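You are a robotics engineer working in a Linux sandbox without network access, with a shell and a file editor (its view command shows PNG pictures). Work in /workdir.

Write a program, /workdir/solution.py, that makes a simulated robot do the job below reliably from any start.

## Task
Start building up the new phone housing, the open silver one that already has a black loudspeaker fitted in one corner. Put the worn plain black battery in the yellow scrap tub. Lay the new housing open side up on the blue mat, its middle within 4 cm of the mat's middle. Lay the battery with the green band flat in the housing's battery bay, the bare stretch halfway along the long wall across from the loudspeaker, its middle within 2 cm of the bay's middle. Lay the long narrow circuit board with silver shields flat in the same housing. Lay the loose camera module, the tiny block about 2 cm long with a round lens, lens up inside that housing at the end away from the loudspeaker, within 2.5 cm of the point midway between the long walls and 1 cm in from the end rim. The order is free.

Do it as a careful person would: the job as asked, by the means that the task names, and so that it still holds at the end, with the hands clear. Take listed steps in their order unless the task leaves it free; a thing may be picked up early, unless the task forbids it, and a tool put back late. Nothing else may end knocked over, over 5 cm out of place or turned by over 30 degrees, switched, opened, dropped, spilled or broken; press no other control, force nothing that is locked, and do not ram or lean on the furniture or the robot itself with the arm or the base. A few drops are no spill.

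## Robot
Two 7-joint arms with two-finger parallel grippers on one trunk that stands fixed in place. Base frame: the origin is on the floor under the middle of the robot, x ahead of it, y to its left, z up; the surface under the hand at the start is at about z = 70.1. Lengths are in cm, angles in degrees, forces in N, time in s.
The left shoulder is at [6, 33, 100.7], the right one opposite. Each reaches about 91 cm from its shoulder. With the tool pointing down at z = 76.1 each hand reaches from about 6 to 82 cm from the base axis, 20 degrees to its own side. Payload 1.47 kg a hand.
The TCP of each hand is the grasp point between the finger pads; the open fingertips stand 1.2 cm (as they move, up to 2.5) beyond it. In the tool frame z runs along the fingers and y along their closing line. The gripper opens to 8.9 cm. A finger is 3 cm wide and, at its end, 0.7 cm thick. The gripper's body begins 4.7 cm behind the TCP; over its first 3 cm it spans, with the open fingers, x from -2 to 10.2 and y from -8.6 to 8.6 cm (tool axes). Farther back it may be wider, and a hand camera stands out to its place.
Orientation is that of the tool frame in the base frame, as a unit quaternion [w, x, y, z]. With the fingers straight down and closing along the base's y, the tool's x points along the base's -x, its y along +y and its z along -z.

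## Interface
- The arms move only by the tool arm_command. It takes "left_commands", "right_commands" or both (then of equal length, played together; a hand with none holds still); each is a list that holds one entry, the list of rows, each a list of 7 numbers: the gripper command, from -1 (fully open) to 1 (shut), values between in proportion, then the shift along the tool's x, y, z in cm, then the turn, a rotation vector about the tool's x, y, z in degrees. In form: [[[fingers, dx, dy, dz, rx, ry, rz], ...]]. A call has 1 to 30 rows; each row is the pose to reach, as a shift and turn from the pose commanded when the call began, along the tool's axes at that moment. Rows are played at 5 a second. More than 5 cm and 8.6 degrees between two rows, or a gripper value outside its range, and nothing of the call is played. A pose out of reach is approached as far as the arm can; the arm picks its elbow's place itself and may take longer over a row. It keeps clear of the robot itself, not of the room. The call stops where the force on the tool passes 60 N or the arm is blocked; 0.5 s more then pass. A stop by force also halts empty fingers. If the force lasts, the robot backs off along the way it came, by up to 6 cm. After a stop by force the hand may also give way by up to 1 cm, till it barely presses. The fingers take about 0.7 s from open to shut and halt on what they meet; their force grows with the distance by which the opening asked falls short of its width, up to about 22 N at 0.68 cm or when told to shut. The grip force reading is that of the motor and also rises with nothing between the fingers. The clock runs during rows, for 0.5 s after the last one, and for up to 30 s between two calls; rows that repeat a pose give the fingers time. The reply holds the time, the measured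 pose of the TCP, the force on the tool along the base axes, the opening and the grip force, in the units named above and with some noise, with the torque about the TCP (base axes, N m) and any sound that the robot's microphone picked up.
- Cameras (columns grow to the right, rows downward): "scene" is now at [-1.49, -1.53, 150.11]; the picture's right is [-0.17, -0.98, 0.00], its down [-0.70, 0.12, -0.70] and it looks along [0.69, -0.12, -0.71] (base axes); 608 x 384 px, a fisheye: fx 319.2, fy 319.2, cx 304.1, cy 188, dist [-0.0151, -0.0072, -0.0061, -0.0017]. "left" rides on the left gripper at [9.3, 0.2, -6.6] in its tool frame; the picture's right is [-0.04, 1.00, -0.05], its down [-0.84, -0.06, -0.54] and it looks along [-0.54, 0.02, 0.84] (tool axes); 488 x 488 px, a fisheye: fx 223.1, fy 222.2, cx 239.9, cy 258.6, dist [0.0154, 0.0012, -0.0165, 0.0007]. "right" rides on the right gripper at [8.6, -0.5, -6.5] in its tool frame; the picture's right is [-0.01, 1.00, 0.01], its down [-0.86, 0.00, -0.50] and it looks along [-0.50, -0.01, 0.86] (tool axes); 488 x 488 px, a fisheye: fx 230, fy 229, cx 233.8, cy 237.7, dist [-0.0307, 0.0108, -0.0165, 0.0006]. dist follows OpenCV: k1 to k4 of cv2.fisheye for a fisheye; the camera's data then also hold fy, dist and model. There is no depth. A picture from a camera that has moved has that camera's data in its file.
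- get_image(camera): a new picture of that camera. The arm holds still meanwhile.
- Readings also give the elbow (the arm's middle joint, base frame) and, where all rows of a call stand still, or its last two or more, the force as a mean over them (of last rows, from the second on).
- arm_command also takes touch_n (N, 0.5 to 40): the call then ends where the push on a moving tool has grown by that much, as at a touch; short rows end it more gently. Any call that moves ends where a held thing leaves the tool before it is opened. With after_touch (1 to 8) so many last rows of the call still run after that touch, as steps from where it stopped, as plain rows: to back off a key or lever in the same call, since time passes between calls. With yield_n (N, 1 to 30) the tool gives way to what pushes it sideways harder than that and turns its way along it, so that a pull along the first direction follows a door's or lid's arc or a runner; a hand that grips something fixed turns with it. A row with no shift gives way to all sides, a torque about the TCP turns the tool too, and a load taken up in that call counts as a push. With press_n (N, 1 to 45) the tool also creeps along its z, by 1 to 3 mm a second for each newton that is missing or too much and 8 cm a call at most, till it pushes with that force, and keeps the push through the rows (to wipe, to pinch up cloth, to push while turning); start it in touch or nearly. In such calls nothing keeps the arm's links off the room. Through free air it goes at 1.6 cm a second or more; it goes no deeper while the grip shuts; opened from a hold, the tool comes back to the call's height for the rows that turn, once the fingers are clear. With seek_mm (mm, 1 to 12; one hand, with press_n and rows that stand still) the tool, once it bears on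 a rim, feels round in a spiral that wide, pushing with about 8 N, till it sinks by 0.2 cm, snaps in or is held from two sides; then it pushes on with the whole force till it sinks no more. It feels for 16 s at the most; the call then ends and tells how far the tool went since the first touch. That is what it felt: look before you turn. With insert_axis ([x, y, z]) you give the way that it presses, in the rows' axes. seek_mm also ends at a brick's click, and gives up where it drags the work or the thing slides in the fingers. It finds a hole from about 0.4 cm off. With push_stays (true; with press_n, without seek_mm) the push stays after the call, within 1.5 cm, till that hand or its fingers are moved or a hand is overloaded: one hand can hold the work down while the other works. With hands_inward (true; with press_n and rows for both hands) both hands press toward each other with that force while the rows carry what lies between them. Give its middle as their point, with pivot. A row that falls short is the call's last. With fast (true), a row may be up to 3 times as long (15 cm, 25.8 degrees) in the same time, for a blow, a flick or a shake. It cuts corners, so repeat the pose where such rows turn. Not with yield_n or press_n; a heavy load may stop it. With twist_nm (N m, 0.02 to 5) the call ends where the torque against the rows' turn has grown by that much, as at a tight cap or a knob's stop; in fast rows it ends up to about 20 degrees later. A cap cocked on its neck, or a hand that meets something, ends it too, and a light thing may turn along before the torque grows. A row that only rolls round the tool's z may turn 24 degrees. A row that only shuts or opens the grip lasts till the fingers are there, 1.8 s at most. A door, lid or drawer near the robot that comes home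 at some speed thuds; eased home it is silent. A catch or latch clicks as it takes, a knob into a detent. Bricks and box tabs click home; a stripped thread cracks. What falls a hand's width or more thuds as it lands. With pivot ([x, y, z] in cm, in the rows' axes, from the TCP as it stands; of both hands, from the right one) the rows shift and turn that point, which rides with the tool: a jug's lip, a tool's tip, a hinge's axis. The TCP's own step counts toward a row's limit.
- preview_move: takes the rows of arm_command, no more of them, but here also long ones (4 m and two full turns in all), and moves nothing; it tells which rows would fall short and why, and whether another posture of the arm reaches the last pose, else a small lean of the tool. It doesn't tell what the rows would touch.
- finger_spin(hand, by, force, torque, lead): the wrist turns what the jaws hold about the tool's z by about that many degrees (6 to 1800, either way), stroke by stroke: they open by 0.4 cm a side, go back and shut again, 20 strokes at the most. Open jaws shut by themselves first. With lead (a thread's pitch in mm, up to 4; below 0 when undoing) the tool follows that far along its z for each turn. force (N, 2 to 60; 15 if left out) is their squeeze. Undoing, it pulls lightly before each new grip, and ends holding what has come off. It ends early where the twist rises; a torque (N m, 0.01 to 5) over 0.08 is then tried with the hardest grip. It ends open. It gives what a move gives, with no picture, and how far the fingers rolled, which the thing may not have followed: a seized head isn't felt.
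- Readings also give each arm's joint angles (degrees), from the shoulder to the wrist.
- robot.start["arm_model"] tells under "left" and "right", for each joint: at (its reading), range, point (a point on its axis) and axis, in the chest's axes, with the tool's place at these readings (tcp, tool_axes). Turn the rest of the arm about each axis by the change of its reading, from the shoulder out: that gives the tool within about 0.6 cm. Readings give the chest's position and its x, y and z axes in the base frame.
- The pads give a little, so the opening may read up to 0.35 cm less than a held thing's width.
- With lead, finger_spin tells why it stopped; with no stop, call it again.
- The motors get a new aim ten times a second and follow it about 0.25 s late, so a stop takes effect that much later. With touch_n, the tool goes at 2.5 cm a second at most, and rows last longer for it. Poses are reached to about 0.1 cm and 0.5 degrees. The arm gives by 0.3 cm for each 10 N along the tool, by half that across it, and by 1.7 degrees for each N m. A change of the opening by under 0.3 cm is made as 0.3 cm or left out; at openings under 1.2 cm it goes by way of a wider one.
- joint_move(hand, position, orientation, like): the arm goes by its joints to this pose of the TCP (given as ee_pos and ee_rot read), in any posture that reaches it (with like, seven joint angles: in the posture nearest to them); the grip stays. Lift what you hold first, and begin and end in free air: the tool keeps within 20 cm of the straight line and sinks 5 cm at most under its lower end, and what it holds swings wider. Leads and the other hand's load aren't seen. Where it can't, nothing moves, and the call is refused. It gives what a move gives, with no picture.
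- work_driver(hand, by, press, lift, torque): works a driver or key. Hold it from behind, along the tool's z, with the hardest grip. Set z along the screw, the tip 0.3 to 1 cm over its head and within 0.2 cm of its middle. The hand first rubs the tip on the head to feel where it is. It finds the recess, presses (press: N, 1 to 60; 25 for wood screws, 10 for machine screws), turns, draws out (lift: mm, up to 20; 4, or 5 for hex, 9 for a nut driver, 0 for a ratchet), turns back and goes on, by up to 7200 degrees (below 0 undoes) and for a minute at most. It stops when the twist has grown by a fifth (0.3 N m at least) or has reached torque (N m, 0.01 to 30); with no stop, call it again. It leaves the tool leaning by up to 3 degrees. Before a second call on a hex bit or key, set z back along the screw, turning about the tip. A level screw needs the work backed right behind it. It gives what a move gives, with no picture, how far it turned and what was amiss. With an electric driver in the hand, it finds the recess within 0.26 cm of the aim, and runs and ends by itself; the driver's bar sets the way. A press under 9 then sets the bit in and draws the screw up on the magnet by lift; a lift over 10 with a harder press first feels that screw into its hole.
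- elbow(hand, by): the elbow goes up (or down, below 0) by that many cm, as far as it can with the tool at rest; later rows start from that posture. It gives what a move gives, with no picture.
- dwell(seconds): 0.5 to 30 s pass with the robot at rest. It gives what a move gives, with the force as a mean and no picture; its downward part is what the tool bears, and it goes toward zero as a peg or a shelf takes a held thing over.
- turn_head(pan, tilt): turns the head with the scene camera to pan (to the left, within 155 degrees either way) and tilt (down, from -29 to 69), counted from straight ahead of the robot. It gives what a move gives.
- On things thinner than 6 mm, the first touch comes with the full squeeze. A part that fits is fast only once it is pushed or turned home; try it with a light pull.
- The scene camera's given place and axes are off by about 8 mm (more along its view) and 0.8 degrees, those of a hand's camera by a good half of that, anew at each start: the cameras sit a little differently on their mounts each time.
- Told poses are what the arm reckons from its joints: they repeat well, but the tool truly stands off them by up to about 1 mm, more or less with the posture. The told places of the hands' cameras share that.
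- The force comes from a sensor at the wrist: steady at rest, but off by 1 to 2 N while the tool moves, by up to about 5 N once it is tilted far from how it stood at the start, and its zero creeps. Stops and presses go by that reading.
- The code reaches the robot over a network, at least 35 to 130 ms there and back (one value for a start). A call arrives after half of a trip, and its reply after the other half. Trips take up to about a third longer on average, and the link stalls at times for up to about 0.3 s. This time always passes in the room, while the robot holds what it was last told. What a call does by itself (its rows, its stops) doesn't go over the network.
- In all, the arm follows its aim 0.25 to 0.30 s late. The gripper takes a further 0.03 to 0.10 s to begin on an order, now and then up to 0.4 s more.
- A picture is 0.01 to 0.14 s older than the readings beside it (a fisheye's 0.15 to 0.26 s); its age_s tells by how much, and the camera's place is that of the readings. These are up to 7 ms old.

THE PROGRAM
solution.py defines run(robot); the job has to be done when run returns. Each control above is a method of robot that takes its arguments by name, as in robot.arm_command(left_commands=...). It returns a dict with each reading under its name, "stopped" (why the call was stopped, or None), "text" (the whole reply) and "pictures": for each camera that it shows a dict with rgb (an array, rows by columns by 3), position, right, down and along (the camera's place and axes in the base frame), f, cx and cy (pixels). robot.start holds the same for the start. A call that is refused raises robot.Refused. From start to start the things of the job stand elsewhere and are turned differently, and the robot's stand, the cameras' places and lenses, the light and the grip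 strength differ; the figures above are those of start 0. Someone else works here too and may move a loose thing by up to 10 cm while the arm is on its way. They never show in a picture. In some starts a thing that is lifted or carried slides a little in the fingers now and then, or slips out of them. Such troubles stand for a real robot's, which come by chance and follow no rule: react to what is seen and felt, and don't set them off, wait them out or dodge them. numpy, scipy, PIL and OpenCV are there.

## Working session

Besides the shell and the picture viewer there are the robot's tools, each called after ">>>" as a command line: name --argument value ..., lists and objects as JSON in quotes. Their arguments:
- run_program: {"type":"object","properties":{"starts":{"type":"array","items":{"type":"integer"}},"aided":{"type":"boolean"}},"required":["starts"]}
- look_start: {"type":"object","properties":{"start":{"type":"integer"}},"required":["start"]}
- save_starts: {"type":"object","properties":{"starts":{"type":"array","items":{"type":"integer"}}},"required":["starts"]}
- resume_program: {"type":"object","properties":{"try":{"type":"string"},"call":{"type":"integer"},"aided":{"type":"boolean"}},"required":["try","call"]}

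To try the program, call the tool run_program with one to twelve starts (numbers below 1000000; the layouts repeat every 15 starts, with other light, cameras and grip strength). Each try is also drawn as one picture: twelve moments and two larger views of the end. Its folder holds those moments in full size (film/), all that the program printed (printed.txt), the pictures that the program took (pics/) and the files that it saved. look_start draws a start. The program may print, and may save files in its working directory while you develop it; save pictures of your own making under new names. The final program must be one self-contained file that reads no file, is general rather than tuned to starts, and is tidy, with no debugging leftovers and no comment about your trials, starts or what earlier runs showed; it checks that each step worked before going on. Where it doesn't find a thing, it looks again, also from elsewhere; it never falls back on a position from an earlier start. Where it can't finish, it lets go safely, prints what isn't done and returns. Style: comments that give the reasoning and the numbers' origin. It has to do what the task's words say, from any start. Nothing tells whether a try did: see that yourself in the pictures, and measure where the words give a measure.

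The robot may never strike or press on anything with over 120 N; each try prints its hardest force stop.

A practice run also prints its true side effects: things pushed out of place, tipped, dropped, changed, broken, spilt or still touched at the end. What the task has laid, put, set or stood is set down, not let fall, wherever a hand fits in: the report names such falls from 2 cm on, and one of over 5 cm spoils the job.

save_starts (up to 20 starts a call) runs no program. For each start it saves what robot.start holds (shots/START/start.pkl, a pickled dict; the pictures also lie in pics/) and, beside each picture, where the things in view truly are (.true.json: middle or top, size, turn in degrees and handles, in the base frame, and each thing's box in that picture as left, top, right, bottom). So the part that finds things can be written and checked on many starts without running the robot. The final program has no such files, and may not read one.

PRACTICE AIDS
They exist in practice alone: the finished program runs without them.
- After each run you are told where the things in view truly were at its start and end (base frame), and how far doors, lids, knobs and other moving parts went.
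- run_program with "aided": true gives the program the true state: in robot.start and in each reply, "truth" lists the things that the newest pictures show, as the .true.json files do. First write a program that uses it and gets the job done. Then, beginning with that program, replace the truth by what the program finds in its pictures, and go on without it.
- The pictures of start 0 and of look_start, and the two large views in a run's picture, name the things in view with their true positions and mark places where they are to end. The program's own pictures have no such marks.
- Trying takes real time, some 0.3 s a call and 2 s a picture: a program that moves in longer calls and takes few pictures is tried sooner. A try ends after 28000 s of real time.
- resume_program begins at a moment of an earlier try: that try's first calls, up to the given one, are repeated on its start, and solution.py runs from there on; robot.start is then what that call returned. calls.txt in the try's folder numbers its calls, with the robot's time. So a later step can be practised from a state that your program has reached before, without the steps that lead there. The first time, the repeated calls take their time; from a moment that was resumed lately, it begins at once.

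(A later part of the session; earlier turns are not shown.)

View /workdir/view/a.png

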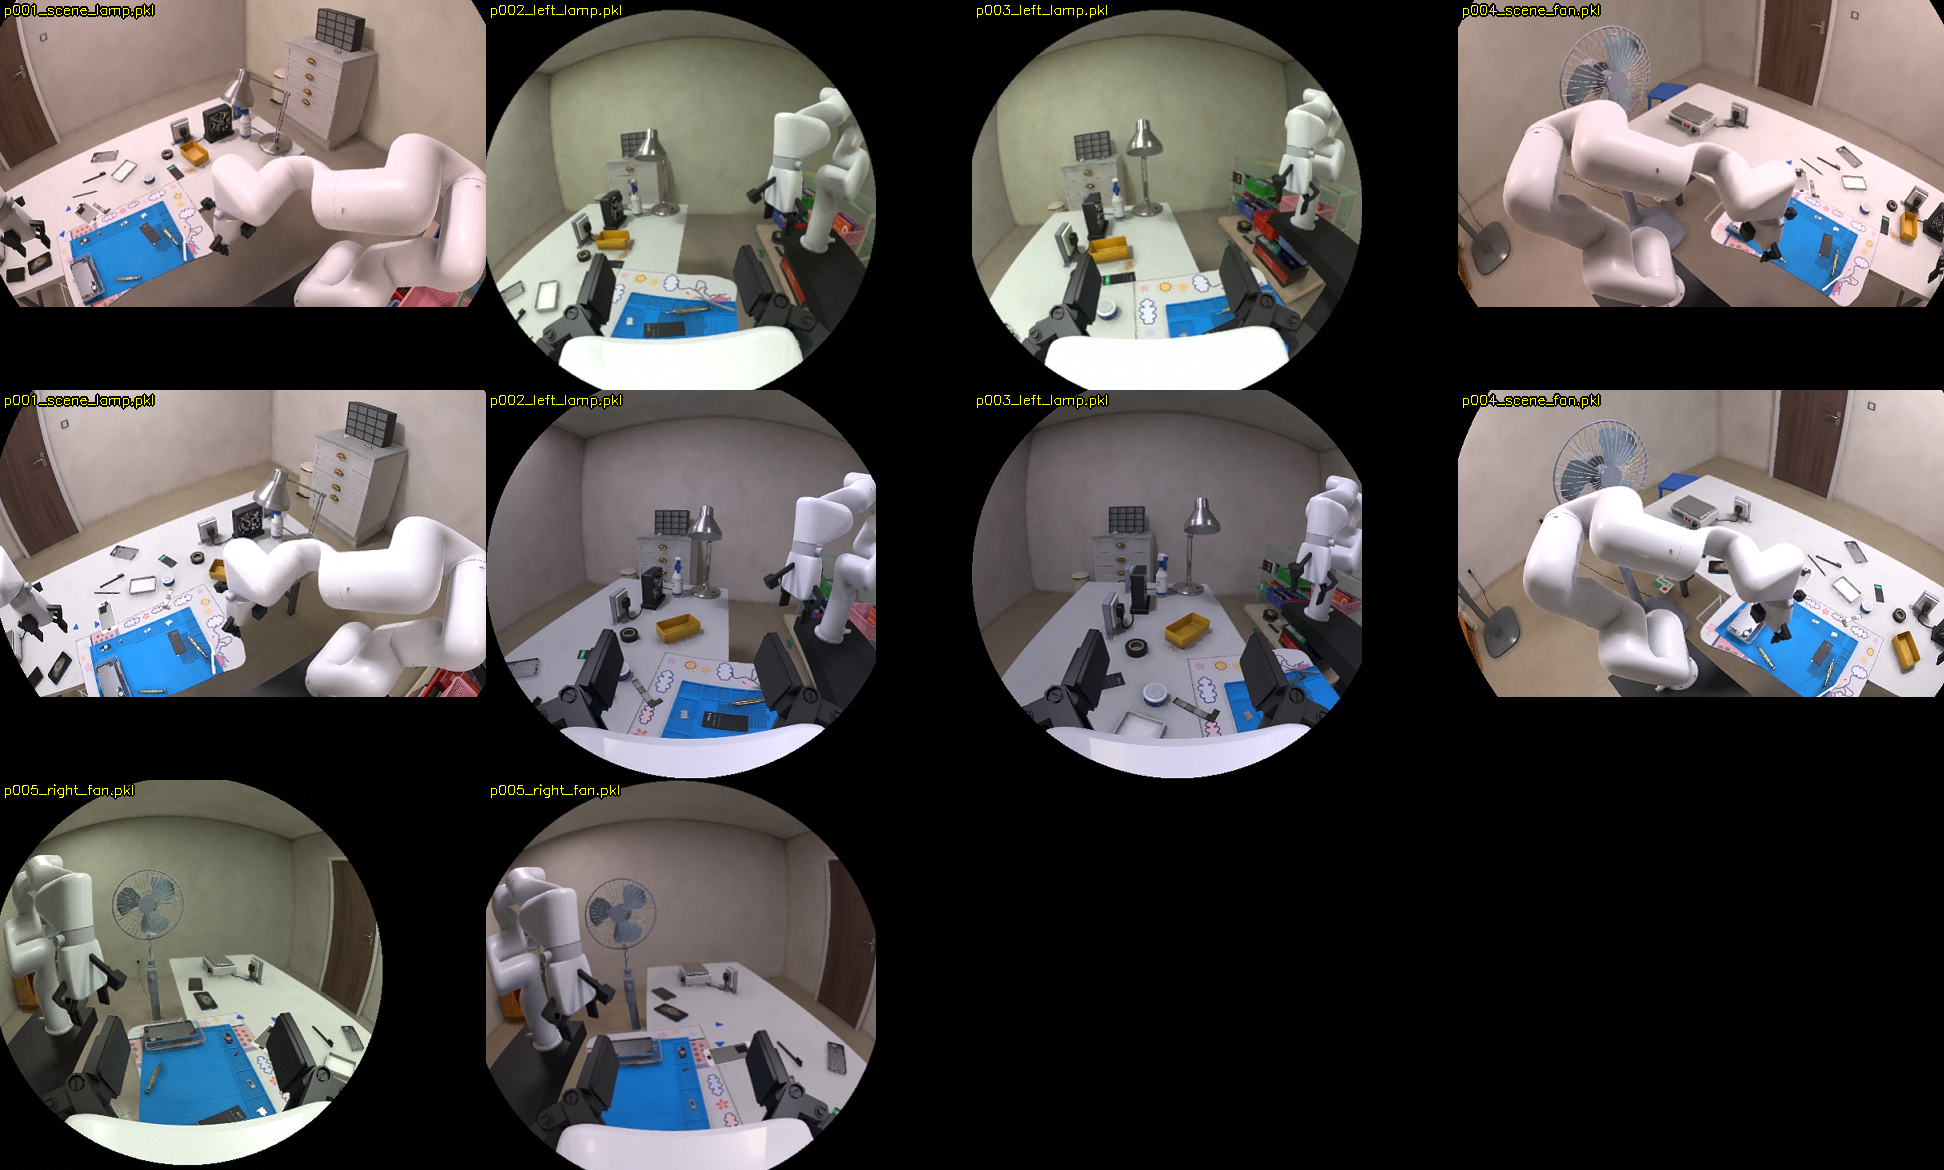

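```bash
cd /workdir && ls dev runs | head -100
```

```text
dev:
cal.py
fix005.pkl
geo.py
lib0.py
mech.py
mont.py
ortho1.py
truth.py

runs:
002_start0
004_start12
004_start25
004_start37
004_start6
004_start8
004_start9
005_start0
005_start1
005_start2
005_start3
005_start4
005_start5
005_start6
005_start7
006_start0
006_start12
006_start2
006_start8
007_start0
007_start8
008_start0
008_start8
```

```bash
cd /workdir && cat dev/geo.py dev/cal.py dev/truth.py dev/mont.py
```

```text
import numpy as np, cv2, pickle, glob
from scipy.spatial.transform import Rotation as Rot
def unit(a): return np.array([np.cos(np.radians(a)),np.sin(np.radians(a))])
def rot2(a):
    c,s=unit(a); return np.array([[c,-s],[s,c]])
class View:
    def __init__(s,p,fix=np.zeros(6)):
        s.p=p; s.rgb=p['rgb']; s.C0=np.array(p['position'],float)
        u,_,vt=np.linalg.svd(np.column_stack([p['right'],p['down'],p['along']])); s.R0=u@vt
        s.f=np.array([p['f'],p['fy']]); s.c=np.array([p['cx'],p['cy']]); s.k=np.array(p['dist'])
        s.fix(fix)
        H,W=s.rgb.shape[:2]
        yy,xx=np.mgrid[:H,:W]
        if p['cam']=='scene': s.mask=np.ones((H,W),np.uint8)
        else:
            d=s.rays(np.stack([xx,yy],-1).astype(float))@p['tool'][1]
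            s.mask=((np.hypot(xx-s.c[0],yy-s.c[1])<232)&(np.arctan2(-d[...,0],d[...,2])<np.radians(38))).astype(np.uint8)
    def fix(s,x):
        s.C=s.C0+s.R0@x[:3]; s.R=s.R0@Rot.from_rotvec(x[3:],degrees=True).as_matrix()
    def project(s,P):
        q=(P-s.C)@s.R; r=np.hypot(q[...,0],q[...,1]); t=np.arctan2(r,q[...,2]); t=np.minimum(t,1.35); t2=t*t
        td=t*(1+t2*(s.k[0]+t2*(s.k[1]+t2*(s.k[2]+t2*s.k[3]))))
        return q[...,:2]*(td/np.maximum(r,1e-9))[...,None]*s.f+s.c
    def local(s,px):
        m=(px-s.c)/s.f; td=np.maximum(np.hypot(m[...,0],m[...,1]),1e-9); t=td.copy()
        for _ in range(8):
            t2=np.minimum(t,1.35)**2; t=td/(1+t2*(s.k[0]+t2*(s.k[1]+t2*(s.k[2]+t2*s.k[3]))))
        return np.concatenate([m*(np.sin(t)/td)[...,None],np.cos(t)[...,None]],-1)
    def rays(s,px): return s.local(px)@s.R.T
    def sample(s,P):
        uv=s.project(P).astype(np.float32)
        return cv2.remap(s.rgb,uv[...,0],uv[...,1],cv2.INTER_CUBIC),cv2.remap(s.mask,uv[...,0],uv[...,1],cv2.INTER_NEAREST)>0
def grid(c,yaw,L,W,res,z):
    # columns along +u, rows along -v : a true top view
    u=(np.arange(int(round(L/res)))+.5)*res-L/2; v=W/2-(np.arange(int(round(W/res)))+.5)*res
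    xy=np.stack(np.meshgrid(u,v),-1)@rot2(yaw).T+np.array(c[:2])
    return np.concatenate([xy,np.full(xy.shape[:2]+(1,),z)],-1)
def pics(run,pat='*'): return [pickle.load(open(f,'rb')) for f in sorted(glob.glob(f'/workdir/runs/{run}/p[0-9]*_{pat}.pkl'))]
from geo import *
from scipy.optimize import least_squares
import time,sys
def tracks(V,c,z,res=0.1):
    G=grid(c,0,56,70,res,z); O=[]
    for v in V:
        im,m=v.sample(G); g=cv2.GaussianBlur(im.astype(np.float32),(0,0),0.8)
        d=G-v.C; m&=np.hypot(d[...,0],d[...,1])<1.25*-d[...,2]
        O.append((g,cv2.erode(m.astype(np.uint8),np.ones((25,25),np.uint8),borderValue=0)))
    T=[]; h=11; S=16; taken=np.ones(G.shape[:2],np.uint8); taken[:h+S+1]=0;taken[-h-S-1:]=0;taken[:,:h+S+1]=0;taken[:,-h-S-1:]=0
    for i,(g,m) in enumerate(O):
        cs=cv2.goodFeaturesToTrack(g.mean(2),150,0.004,14,mask=m&taken,blockSize=9)
        for x,y in cs.reshape(-1,2).astype(int):
            t=g[y-h:y+h+1,x-h:x+h+1]; tr={i:G[y,x]}
            for j,(g2,m2) in enumerate(O):
                if j==i or not m2[y,x]: continue
                r=cv2.matchTemplate(g2[y-h-S:y+h+S+1,x-h-S:x+h+S+1],t,cv2.TM_CCOEFF_NORMED)
                _,b,_,(a,e)=cv2.minMaxLoc(r)
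                if b<0.85 or min(a,e)==0 or max(a,e)==2*S: continue
                n=r[e-1:e+2,a-1:a+2]
                H=np.array([[n[1,0]+n[1,2]-2*b,(n[0,0]+n[2,2]-n[0,2]-n[2,0])/4],[0,n[0,1]+n[2,1]-2*b]]);H[1,0]=H[0,1]
                if np.linalg.eigvalsh(H).max()>-0.012: continue
                o=-np.linalg.solve(H,[(n[1,2]-n[1,0])/2,(n[2,1]-n[0,1])/2])
                r[max(e-4,0):e+5,max(a-4,0):a+5]=0
                if r.max()>b-0.06: continue
                tr[j]=G[y,x]+[(a-S+o[0])*res,-(e-S+o[1])*res,0]
            if len(tr)>=3:
                T.append({j:V[j].local(V[j].project(P)) for j,P in tr.items()}); cv2.circle(taken,(int(x),int(y)),10,0,-1)
    return T
def solve(V,T,cams,wob=0.04):
    n=len(V); D=np.zeros((len(T),n,3)); W=np.zeros((len(T),n)); D[...,2]=1
    for k,t in enumerate(T):
        for j,d in t.items(): D[k,j]=d; W[k,j]=1
    nc=max(cams)+1
    def tri(x):
        for j,v in enumerate(V): v.fix(x[6*cams[j]:6*cams[j]+6])
        w=x[6*nc:].reshape(n,3)
        C=np.array([v.C for v in V])+w; d=np.einsum('jab,kjb->kja',np.array([v.R for v in V]),D)
        M=(np.eye(3)-d[...,None]*d[...,None,:]); Mw=M*W[...,None,None]
        P=np.linalg.solve(Mw.sum(1)+1e-9*np.eye(3),np.einsum('kjab,jb->ka',Mw,C)[...,None])[...,0]
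        return P,np.einsum('kjab,kjb->kja',M,P[:,None]-C)
    sig=np.r_[np.tile([.4,.4,.5,.45,.45,.45],nc),np.full(3*n,wob)]
    x=np.zeros(len(sig)); seen=W>0
    for sc in (0.4,0.15,0.06,0.04):
        e=np.linalg.norm(tri(x)[1],axis=-1); W=seen/(1+(e/sc)**2)**2
        sol=least_squares(lambda x:np.r_[(tri(x)[1]*np.sqrt(W)[...,None])[seen].ravel()/0.04,x/sig],x,method='lm',max_nfev=4*(len(x)+1)); x=sol.x
    P,e=tri(x); e=np.linalg.norm(e,axis=-1)
    return x,P,np.median(e[seen]),np.sqrt(np.diag(np.linalg.inv(sol.jac.T@sol.jac)))
if __name__=='__main__':
    np.set_printoptions(precision=2,suppress=True,linewidth=200)
    F={}
    for s in range(8):
        run=f'005_start{s}'; t0=time.time()
        ps=pics(run,'cal'); V=[View(p) for p in ps]; M=ps[0]['truth']['blue silicone mat']
        T=tracks(V,np.array(M['centre'])+[9,0,0],M['centre'][2]+0.3); t1=time.time()
        x,P,e,sd=solve(V,T,[int(p['cam']=='right') for p in ps])
        print(s,len(T),x[:12],'err %.3f wob %.3f'%(e,x[12:].std()),'z',np.percentile(P[:,2]-M['foot_top_z'][0],[10,25,50,75]),'t %.1f %.1f'%(t1-t0,time.time()-t1))
        F[run]={'left':x[:6],'right':x[6:12],'scene':np.zeros(6)}
    print(sd[:12])
    pickle.dump(F,open('fix005.pkl','wb'))
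import json,glob,pickle
def truth(s):
    T={}
    for f in sorted(glob.glob(f'/workdir/shots/{s}/pics/*.true.json')):
        for t in json.load(open(f))['things']:
            T.setdefault(t['name'],t)
    return T
def start(s): return pickle.load(open(f'/workdir/shots/{s}/start.pkl','rb'))
import sys,cv2,numpy as np,pickle
def load(f):
    if f.endswith('.pkl'): return pickle.load(open(f,'rb'))['rgb'][:,:,::-1].copy()
    return cv2.imread(f)
def mont(ims,cols,out,scale=1,labels=None):
    ims=[cv2.resize(i,None,fx=scale,fy=scale,interpolation=cv2.INTER_CUBIC) if scale!=1 else i.copy() for i in ims]
    H=max(i.shape[0] for i in ims);W=max(i.shape[1] for i in ims)
    rows=(len(ims)+cols-1)//cols
    o=np.zeros((rows*H,cols*W,3),np.uint8)
    for k,i in enumerate(ims):
        if i.ndim==2: i=cv2.cvtColor(i,cv2.COLOR_GRAY2BGR)
        i=np.ascontiguousarray(i)
        if labels: cv2.putText(i,str(labels[k]),(3,14),0,0.45,(0,0,0),3); cv2.putText(i,str(labels[k]),(3,14),0,0.45,(0,255,255),1)
        o[k//cols*H:k//cols*H+i.shape[0],k%cols*W:k%cols*W+i.shape[1]]=i
    cv2.imwrite(out,o)
if __name__=='__main__':
    mont([load(f) for f in sys.argv[4:]],int(sys.argv[2]),'/workdir/view/'+sys.argv[1]+'.png',float(sys.argv[3]),[f.split('/')[-1][:22] for f in sys.argv[4:]])
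```

```bash
cd /workdir && cat dev/mech.py dev/lib0.py; cat dev/ortho1.py
```

```text
import numpy as np, cv2, pickle, time
from scipy.spatial.transform import Rotation as Rot
LOG=open('log.txt','w')
def log(*a): print(*[np.round(x,2) if isinstance(x,(np.ndarray,float)) else x for x in a],file=LOG,flush=True)
def quatR(q): return Rot.from_quat([q[1],q[2],q[3],q[0]]).as_matrix()
def Rquat(R):
    q=Rot.from_matrix(R).as_quat(); return [float(q[3]),float(q[0]),float(q[1]),float(q[2])]
def aim(hd,lean=0.): return Rot.from_euler('z',hd,degrees=True).as_matrix()@np.diag([1.,-1,-1])@Rot.from_euler('y',lean,degrees=True).as_matrix()
SH={'left':np.array([6,33,100.7]),'right':np.array([6,-33,100.7])}
def stretch(h,p,R):
    d=p-24.7*R[:,2]-SH[h]; a=d@R[:,2]; return np.hypot(a,np.linalg.norm(d-a*R[:,2])-7.6)
def wrap(a): return (a+180)%360-180
def rot(a): return Rot.from_euler('z',a,degrees=True).as_matrix()
def tip(w): return 2.52-5.47+np.sqrt(5.47**2-((w-1.75)/2)**2)
def tcp_for(G,hd,lean,w):
    d=np.interp(lean,[0,10,30],[1.5,.6,.15])
    return G-rot(hd)@[d,0,0]-aim(hd,lean)@[-1.5,0,tip(w)]
Z=np.array([0,0,1.])
class Bot:
    def __init__(s,robot):
        s.r=robot; s.last=robot.start; s.grip={'left':-1.0,'right':-1.0}; s.n=0; s.T={}; s.ang={}
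        s.note(robot.start)
    def note(s,r):
        if 'left_ee_pos' in r: s.last=r
        for t in r.get('truth') or []: s.T[t['name']]=t
        ex=[l for l in r['text'].split('\n') if not l.startswith(('left_','right_','chest','head','t:','taken')) and 'allow' not in l and 'as much as was asked' not in l]
        if ex: log('   !',ex)
        return r
    def pose(s,h): return np.array(s.last[h+'_ee_pos'],float),quatR(s.last[h+'_ee_rot'])
    def play(s,h,poses,**kw):
        for i in range(0,len(poses),20):
            p0,R0=s.pose(h)
            rows=[[float(x) for x in (s.grip[h],*(R0.T@(p-p0)),*Rot.from_matrix(R0.T@R).as_rotvec(degrees=True))] for p,R in poses[i:i+20]]
            r=s.note(s.r.arm_command(**{h+'_commands':[rows]},**kw))
            if r['stopped']: break
        return r
    def move(s,h,p,hd=None,lean=None,step=3.0,**kw):
        p=np.array(p,float); p0,_=s.pose(h); a0=s.ang[h]
        if hd is None: a=a0
        else:
            rad=np.degrees(np.arctan2(*(p-SH[h])[[1,0]])); a=np.array([rad+wrap(hd-rad),lean])
        n=max(1,int(np.ceil(max(np.linalg.norm(p-p0)/step,np.linalg.norm(a-a0)/7))))
        s.ang[h]=a
        return s.play(h,[(p0+(p-p0)*k/n,aim(*(a0+(a-a0)*k/n))) for k in range(1,n+1)],**kw)
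    def fine(s,h,p):
        es=[]
        for k in range(3):
            q,R=s.pose(h); es.append((q-p).round(2).tolist()+[round(np.degrees(Rot.from_matrix(R.T@aim(*s.ang[h])).magnitude()),2).item()])
            if k<2: s.move(h,p)
        log('   fine',es)
    def open(s,h,w,n=2):
        s.grip[h]=float(np.clip(1-2*w/8.9,-1,1))
        return s.note(s.r.arm_command(**{h+'_commands':[[[s.grip[h],0,0,0,0,0,0]]*n]}))
    def pic(s,c,tag=''):
        s.note(s.r.dwell(seconds=0.5))
        r=s.note(s.r.get_image(camera=c)); p=dict(r['pictures'][c])
        if c!='scene': p['tool']=s.pose(c); p['opening']=s.last[c+'_opening']
        p['cam']=c;p['truth']=dict(s.T)
        pickle.dump(p,open(f'p{s.n:03d}_{c}_{tag}.pkl','wb')); s.n+=1
    def tp(s,name):
        t=s.T[name]; c=np.array(t.get('centre',t.get('top')),float)
        if 'centre' in t: c[2]-=t['size'][2]/2
        return c,t['yaw']+90
    def show(s,name):
        t=s.T[name]; H,a=s.tp('new phone housing')
        log('   truth',t['centre'],t['yaw'],'tilt',t['tilt'],t['foot_top_z'],'in housing',rot(-a)@(np.array(t['centre'])-H),wrap(t['yaw']+90-a))
def transfer(b,name,g,w,margin,goal,gyaw,sym,carry,minlean=0):
    c,yaw=b.tp(name); best=None
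    for h in SH:
        for flip in (0,180):
            for f2 in ((0,180) if sym else (0,)):
                for lean in (0,10,15,20,25,30,35,40):
                  for du in ((0,-1,1,-2,2) if 1<w<5 else (0,)):
                    gg=np.array([g[0]+du,g[1],0])
                    ok=lean>=minlean;cost=lean+4*abs(du)
                    for P,a,hd in ((c,yaw,yaw+flip),(goal,gyaw+f2,gyaw+f2+flip)):
                        p=tcp_for(P+rot(a)@gg,hd,lean,w); rad=np.degrees(np.arctan2(*(p-SH[h])[[1,0]]))
                        st=stretch(h,p,aim(hd,lean)); ok&=st<64.2 and abs(wrap(hd-rad))<155; cost+=abs(wrap(hd-rad))/30+st/20
                    if ok and (best is None or cost<best[0]): best=(cost,h,flip,f2,lean,gg)
    log(name,best)
    if best is None: return
    _,h,flip,f2,lean,gg=best; w0=min(8.87,w+2*margin)
    hd=yaw+flip; p=tcp_for(c+rot(yaw)@gg,hd,lean,w0)
    b.move(h,p+10*Z,hd,lean); b.open(h,w0); b.move(h,p+2*Z); b.fine(h,p+2*Z); b.pic(h,'hover')
    if np.linalg.norm(b.tp(name)[0]-c)>0.3:
        log('   moved'); b.move(h,p+10*Z); b.move(h,[42,33 if h=='left' else -33,103],0,0); return transfer(b,name,g,w,margin,goal,gyaw,sym,carry,minlean)
    r=b.move(h,p-0.5*Z,step=0.15,touch_n=3); q=b.pose(h)[0]
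    log('   touch',q-p,r[h+'_ft_force'],r[h+'_moment'],r[h+'_opening'])
    r=b.move(h,q-aim(hd,lean)[:,2]*(tip(w)-tip(w0))+0.02*Z); log('   raised',b.pose(h)[0]-q,r[h+'_ft_force'])
    r=b.open(h,max(0,w-0.8),3); log('   shut',r[h+'_opening'],r[h+'_grip_force'],r[h+'_ft_force'],b.pose(h)[0]-q)
    r=b.move(h,p+carry*Z,step=1); b.pic(h,'held'); log('   lifted',r[h+'_opening'],r[h+'_ft_force']); b.show(name)
    hd=gyaw+f2+flip; p=tcp_for(goal+rot(gyaw+f2)@gg,hd,lean,w)
    up=p.copy(); up[2]=b.pose(h)[0][2]
    b.move(h,up,hd,lean,step=2); 
    if carry<6: up=p+1.3*Z; b.move(h,up)
    b.fine(h,up); b.pic(h,'over'); b.show(name)
    r=b.move(h,p-0.5*Z,step=0.15,touch_n=3); q=b.pose(h)[0]
    log('   set',q-p,r[h+'_ft_force'],r[h+'_moment'],r[h+'_opening']); b.pic(h,'set'); b.show(name)
    r=b.open(h,w+0.5,3); log('   opened',r[h+'_opening'],r[h+'_ft_force'])
    b.move(h,b.pose(h)[0]+(carry+2)*Z,step=1); b.pic(h,'after'); b.show(name)
    b.move(h,b.pose(h)[0]+8*Z)
    b.move(h,[42,33 if h=='left' else -33,103],0,0)
def run(robot):
    b=Bot(robot)
    for h,sg in (('left',1),('right',-1)):
        p,R=b.pose(h); b.play(h,[(p+(np.array([45,sg*25,103])-p)*k/10,R) for k in range(1,11)])
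    for h,sg in (('left',1),('right',-1)):
        b.note(b.r.joint_move(hand=h,position=[42,sg*33,103],orientation=Rquat(aim(0)),like=[0,-20,0,125,0,75,0])); b.ang[h]=np.zeros(2)
    b.note(robot.turn_head(pan=0,tilt=52)); b.pic('scene')
    M,a=b.tp('blue silicone mat'); M[2]+=0.25; a=wrap(a)
    T,ty=b.tp('scrap tub'); T[2]-=0.15
    transfer(b,'worn phone battery',(0,0),4.2,0.5,T,ty,True,6.5,minlean=10)
    transfer(b,'new phone housing',(-0.5,0),7.8,0.6,M,a-90,False,1.5)
    H,a=b.tp('new phone housing')
    transfer(b,'camera module',(-0.45,0),0.9,0.5,H+rot(a)@[6.2,1.5,0.1],a,True,1.5)
    H,a=b.tp('new phone housing')
    transfer(b,'logic board',(0.3,-0.875),1.75,0.4,H+rot(a)@[2.25,-1.5,0.1],a,False,4)
    H,a=b.tp('new phone housing')
    transfer(b,'new phone battery',(0,0),4.2,0.5,H+rot(a)@[-0.7,1.25,0.1],a,True,4)
    b.move('left',H+[-5,5,12],-30,15); b.pic('left','end')
    for n in ('new phone housing','camera module','logic board','new phone battery'): b.show(n)
import numpy as np, cv2, pickle, time
from scipy.spatial.transform import Rotation as Rot
def quatR(q): return Rot.from_quat([q[1],q[2],q[3],q[0]]).as_matrix()
def down(yaw,pitch=0.0):
    # yaw 0: camera on the robot's side, looking ahead
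    return Rot.from_euler('z',yaw,degrees=True).as_matrix()@np.diag([-1.,1,-1])@Rot.from_euler('y',pitch,degrees=True).as_matrix()
class Bot:
    def __init__(s,robot):
        s.r=robot; s.last=robot.start; s.grip={'left':-1.0,'right':-1.0}; s.n=0; s.T={}
        s.cmd={h:(np.array(s.last[h+'_ee_pos'],float),quatR(s.last[h+'_ee_rot'])) for h in s.grip}
        s.note(robot.start)
    def note(s,r):
        if 'left_ee_pos' in r: s.last=r
        tr=r.get('truth')
        if tr:
            if isinstance(tr,dict): tr=tr.get('things',[])
            for t in tr: s.T[t['name']]=t
        return r
    def pose(s,h): return np.array(s.last[h+'_ee_pos'],float),quatR(s.last[h+'_ee_rot'])
    def move(s,h,p,R=None,step=4.0,grip=None,**kw):
        if grip is not None: s.grip[h]=grip
        p=np.array(p,float)
        while True:
            p0,R0=s.cmd[h]
            if R is None: R=R0
            d=R0.T@(p-p0); rv=Rot.from_matrix(R0.T@R).as_rotvec(degrees=True)
            n=max(1,int(np.ceil(max(np.linalg.norm(d)/step,np.linalg.norm(rv)/8))))
            m=min(n,30)
            rows=[[s.grip[h],*(d*k/n),*(rv*k/n)] for k in range(1,m+1)]
            r=s.note(s.r.arm_command(**{h+'_commands':[[[float(x) for x in q] for q in rows]]},**kw))
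            s.cmd[h]=(p0+R0@d*m/n,R0@Rot.from_rotvec(rv*m/n,degrees=True).as_matrix())
            pp,RR=s.pose(h)
            e=np.linalg.norm(pp-s.cmd[h][0]); ea=np.degrees(Rot.from_matrix(RR.T@s.cmd[h][1]).magnitude())
            if r['stopped'] or e>0.5 or ea>2:
                log('stop',r['stopped'],e,ea); s.cmd[h]=(pp,RR); return r
            if m==n: return r
    def setgrip(s,h,g,n=4):
        s.grip[h]=g
        return s.note(s.r.arm_command(**{h+'_commands':[[[g,0,0,0,0,0,0]]*n]}))
    def pic(s,c,tag=''):
        r=s.note(s.r.get_image(camera=c)); p=dict(r['pictures'][c])
        if c!='scene': p['tool']=s.pose(c)
        p['cam']=c;p['truth']=dict(s.T)
        pickle.dump(p,open(f'p{s.n:03d}_{c}_{tag}.pkl','wb')); s.n+=1
        return p
def Rquat(R):
    q=Rot.from_matrix(R).as_quat(); return [float(q[3]),float(q[0]),float(q[1]),float(q[2])]
def extra(r): return [l for l in r['text'].split('\n') if not l.startswith(('left_','right_','chest','head','t:'))]
def jm(b,h,p,R,like):
    r=b.note(b.r.joint_move(hand=h,position=[float(x) for x in p],orientation=Rquat(R),like=[float(x) for x in like]))
    b.cmd[h]=(np.array(p,float),R)
    print('jm',h,r[h+'_ee_pos'],r[h+'_joint angles'],r['t'],r['stopped'],extra(r)); return r
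def aim(hd,lean=0.): return Rot.from_euler('z',hd,degrees=True).as_matrix()@np.diag([1.,-1,-1])@Rot.from_euler('y',lean,degrees=True).as_matrix()
SH={'left':np.array([6,33,100.7]),'right':np.array([6,-33,100.7])}
def stretch(h,p,R):
    d=p-24.7*R[:,2]-SH[h]; a=d@R[:,2]; return np.hypot(a,np.linalg.norm(d-a*R[:,2])-7.6)
CAM=np.array([9,0,-6.6])
LOG=open('log.txt','w')
def log(*a): print(*a,file=LOG,flush=True)
def view(b,h,c,hd,lean,tag):
    c=np.array(c,float)
    while True:
        R=aim(hd,lean); p=c-R@CAM
        if stretch(h,p,R)<63.5 or lean>45: break
        lean+=3
    r=b.move(h,p,R); log(tag,h,p.round(1),hd,lean,round(stretch(h,p,R),1),r[h+'_joint angles'],[e for e in extra(r) if 'allow' not in e])
    b.setgrip(h,b.grip[h],1)
    return b.pic(h,tag)
def park(b,robot):
    for h,sg in (('left',1),('right',-1)):
        b.move(h,[45,sg*25,103],b.pose(h)[1])
    for h,sg in (('left',1),('right',-1)):
        r=b.note(b.r.joint_move(hand=h,position=[42,sg*33,103],orientation=Rquat(aim(0)),like=[0,-20,0,125,0,75,0])); b.cmd[h]=(np.array([42.,sg*33,103]),aim(0))
from geo import *
from mont import mont
F=pickle.load(open('fix005.pkl','rb'))
def stack(name,L,W,res,dz,ks=(0,1,2)):
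    out=[]
    for s in range(8):
        run=f'005_start{s}'
        for k,p in enumerate(pics(run,name.replace(' ','_'))):
            if k not in ks: continue
            v=View(p,F[run][p['cam']]); t=p['truth'][name]; c=t.get('centre',t.get('top'))
            im,m=v.sample(grid(c,t['yaw']+90,L,W,res,c[2]+dz)); out.append(im[:,:,::-1].copy())
    return out
def ticks(im,L,W,res):
    im=im.copy()
    for u in range(-int(L/2),int(L/2)+1):
        for v in range(-int(W/2),int(W/2)+1):
            cv2.circle(im,(int((u+L/2)/res),int((W/2-v)/res)),2 if u and v else 3,(0,0,255),-1)
    return im
if __name__=='__main__':
    a=stack('new phone housing',18,10,0.02,0.1,(1,))
    b=stack('logic board',12,6,0.02,0.1,(1,))
    mont([ticks(np.mean(a,0).astype(np.uint8),18,10,0.02)]+a[:5],2,'../view/a.png')
    mont([ticks(np.mean(b,0).astype(np.uint8),12,6,0.02)]+b,3,'../view/b.png')
```

View /workdir/start0/pics/000_scene.png

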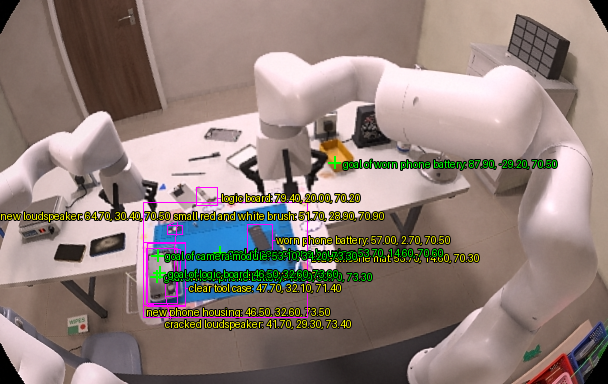

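```bash
cd /workdir && ls runs/005_start0 runs/008_start0 && python3 dev/mont.py a 2 1.3 runs/005_start{0,1,2,3,4,5}/p000_scene*.pkl
```

```text
runs/005_start0:
calls.txt
film
film.png
log.txt
p000_scene_.pkl
p001_left_cal.pkl
p002_left_cal.pkl
p003_left_cal.pkl
p004_left_cal.pkl
p005_left_cal.pkl
p006_left_cal.pkl
p007_left_new_phone_housing.pkl
p008_left_new_phone_housing.pkl
p009_left_new_phone_housing.pkl
p010_left_camera_module.pkl
p011_left_camera_module.pkl
p012_left_camera_module.pkl
p013_left_logic_board.pkl
p014_left_logic_board.pkl
p015_left_logic_board.pkl
p016_right_cal.pkl
p017_right_cal.pkl
p018_right_cal.pkl
p019_right_cal.pkl
p020_right_cal.pkl
p021_right_cal.pkl
p022_right_worn_phone_battery.pkl
p023_right_worn_phone_battery.pkl
p024_right_worn_phone_battery.pkl
p025_right_new_phone_battery.pkl
p026_right_new_phone_battery.pkl
p027_right_new_phone_battery.pkl
p028_right_scrap_tub.pkl
p029_right_scrap_tub.pkl
p030_left_touch.pkl
p031_left_touch.pkl
p032_left_touch.pkl
p033_left_touch.pkl
p034_right_touch.pkl
p035_right_touch.pkl
p036_right_touch.pkl
p037_right_touch.pkl
pics
printed.txt
solution.py

runs/008_start0:
calls.txt
film
film.png
log.txt
p000_scene_.pkl
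p001_scene_lamp.pkl
p002_left_lamp.pkl
p003_left_lamp.pkl
p004_scene_fan.pkl
p005_right_fan.pkl
p006_left_hover.pkl
p007_left_held.pkl
p008_left_over.pkl
p009_left_set.pkl
p010_left_after.pkl
p011_left_end.pkl
pics
printed.txt
solution.py
```

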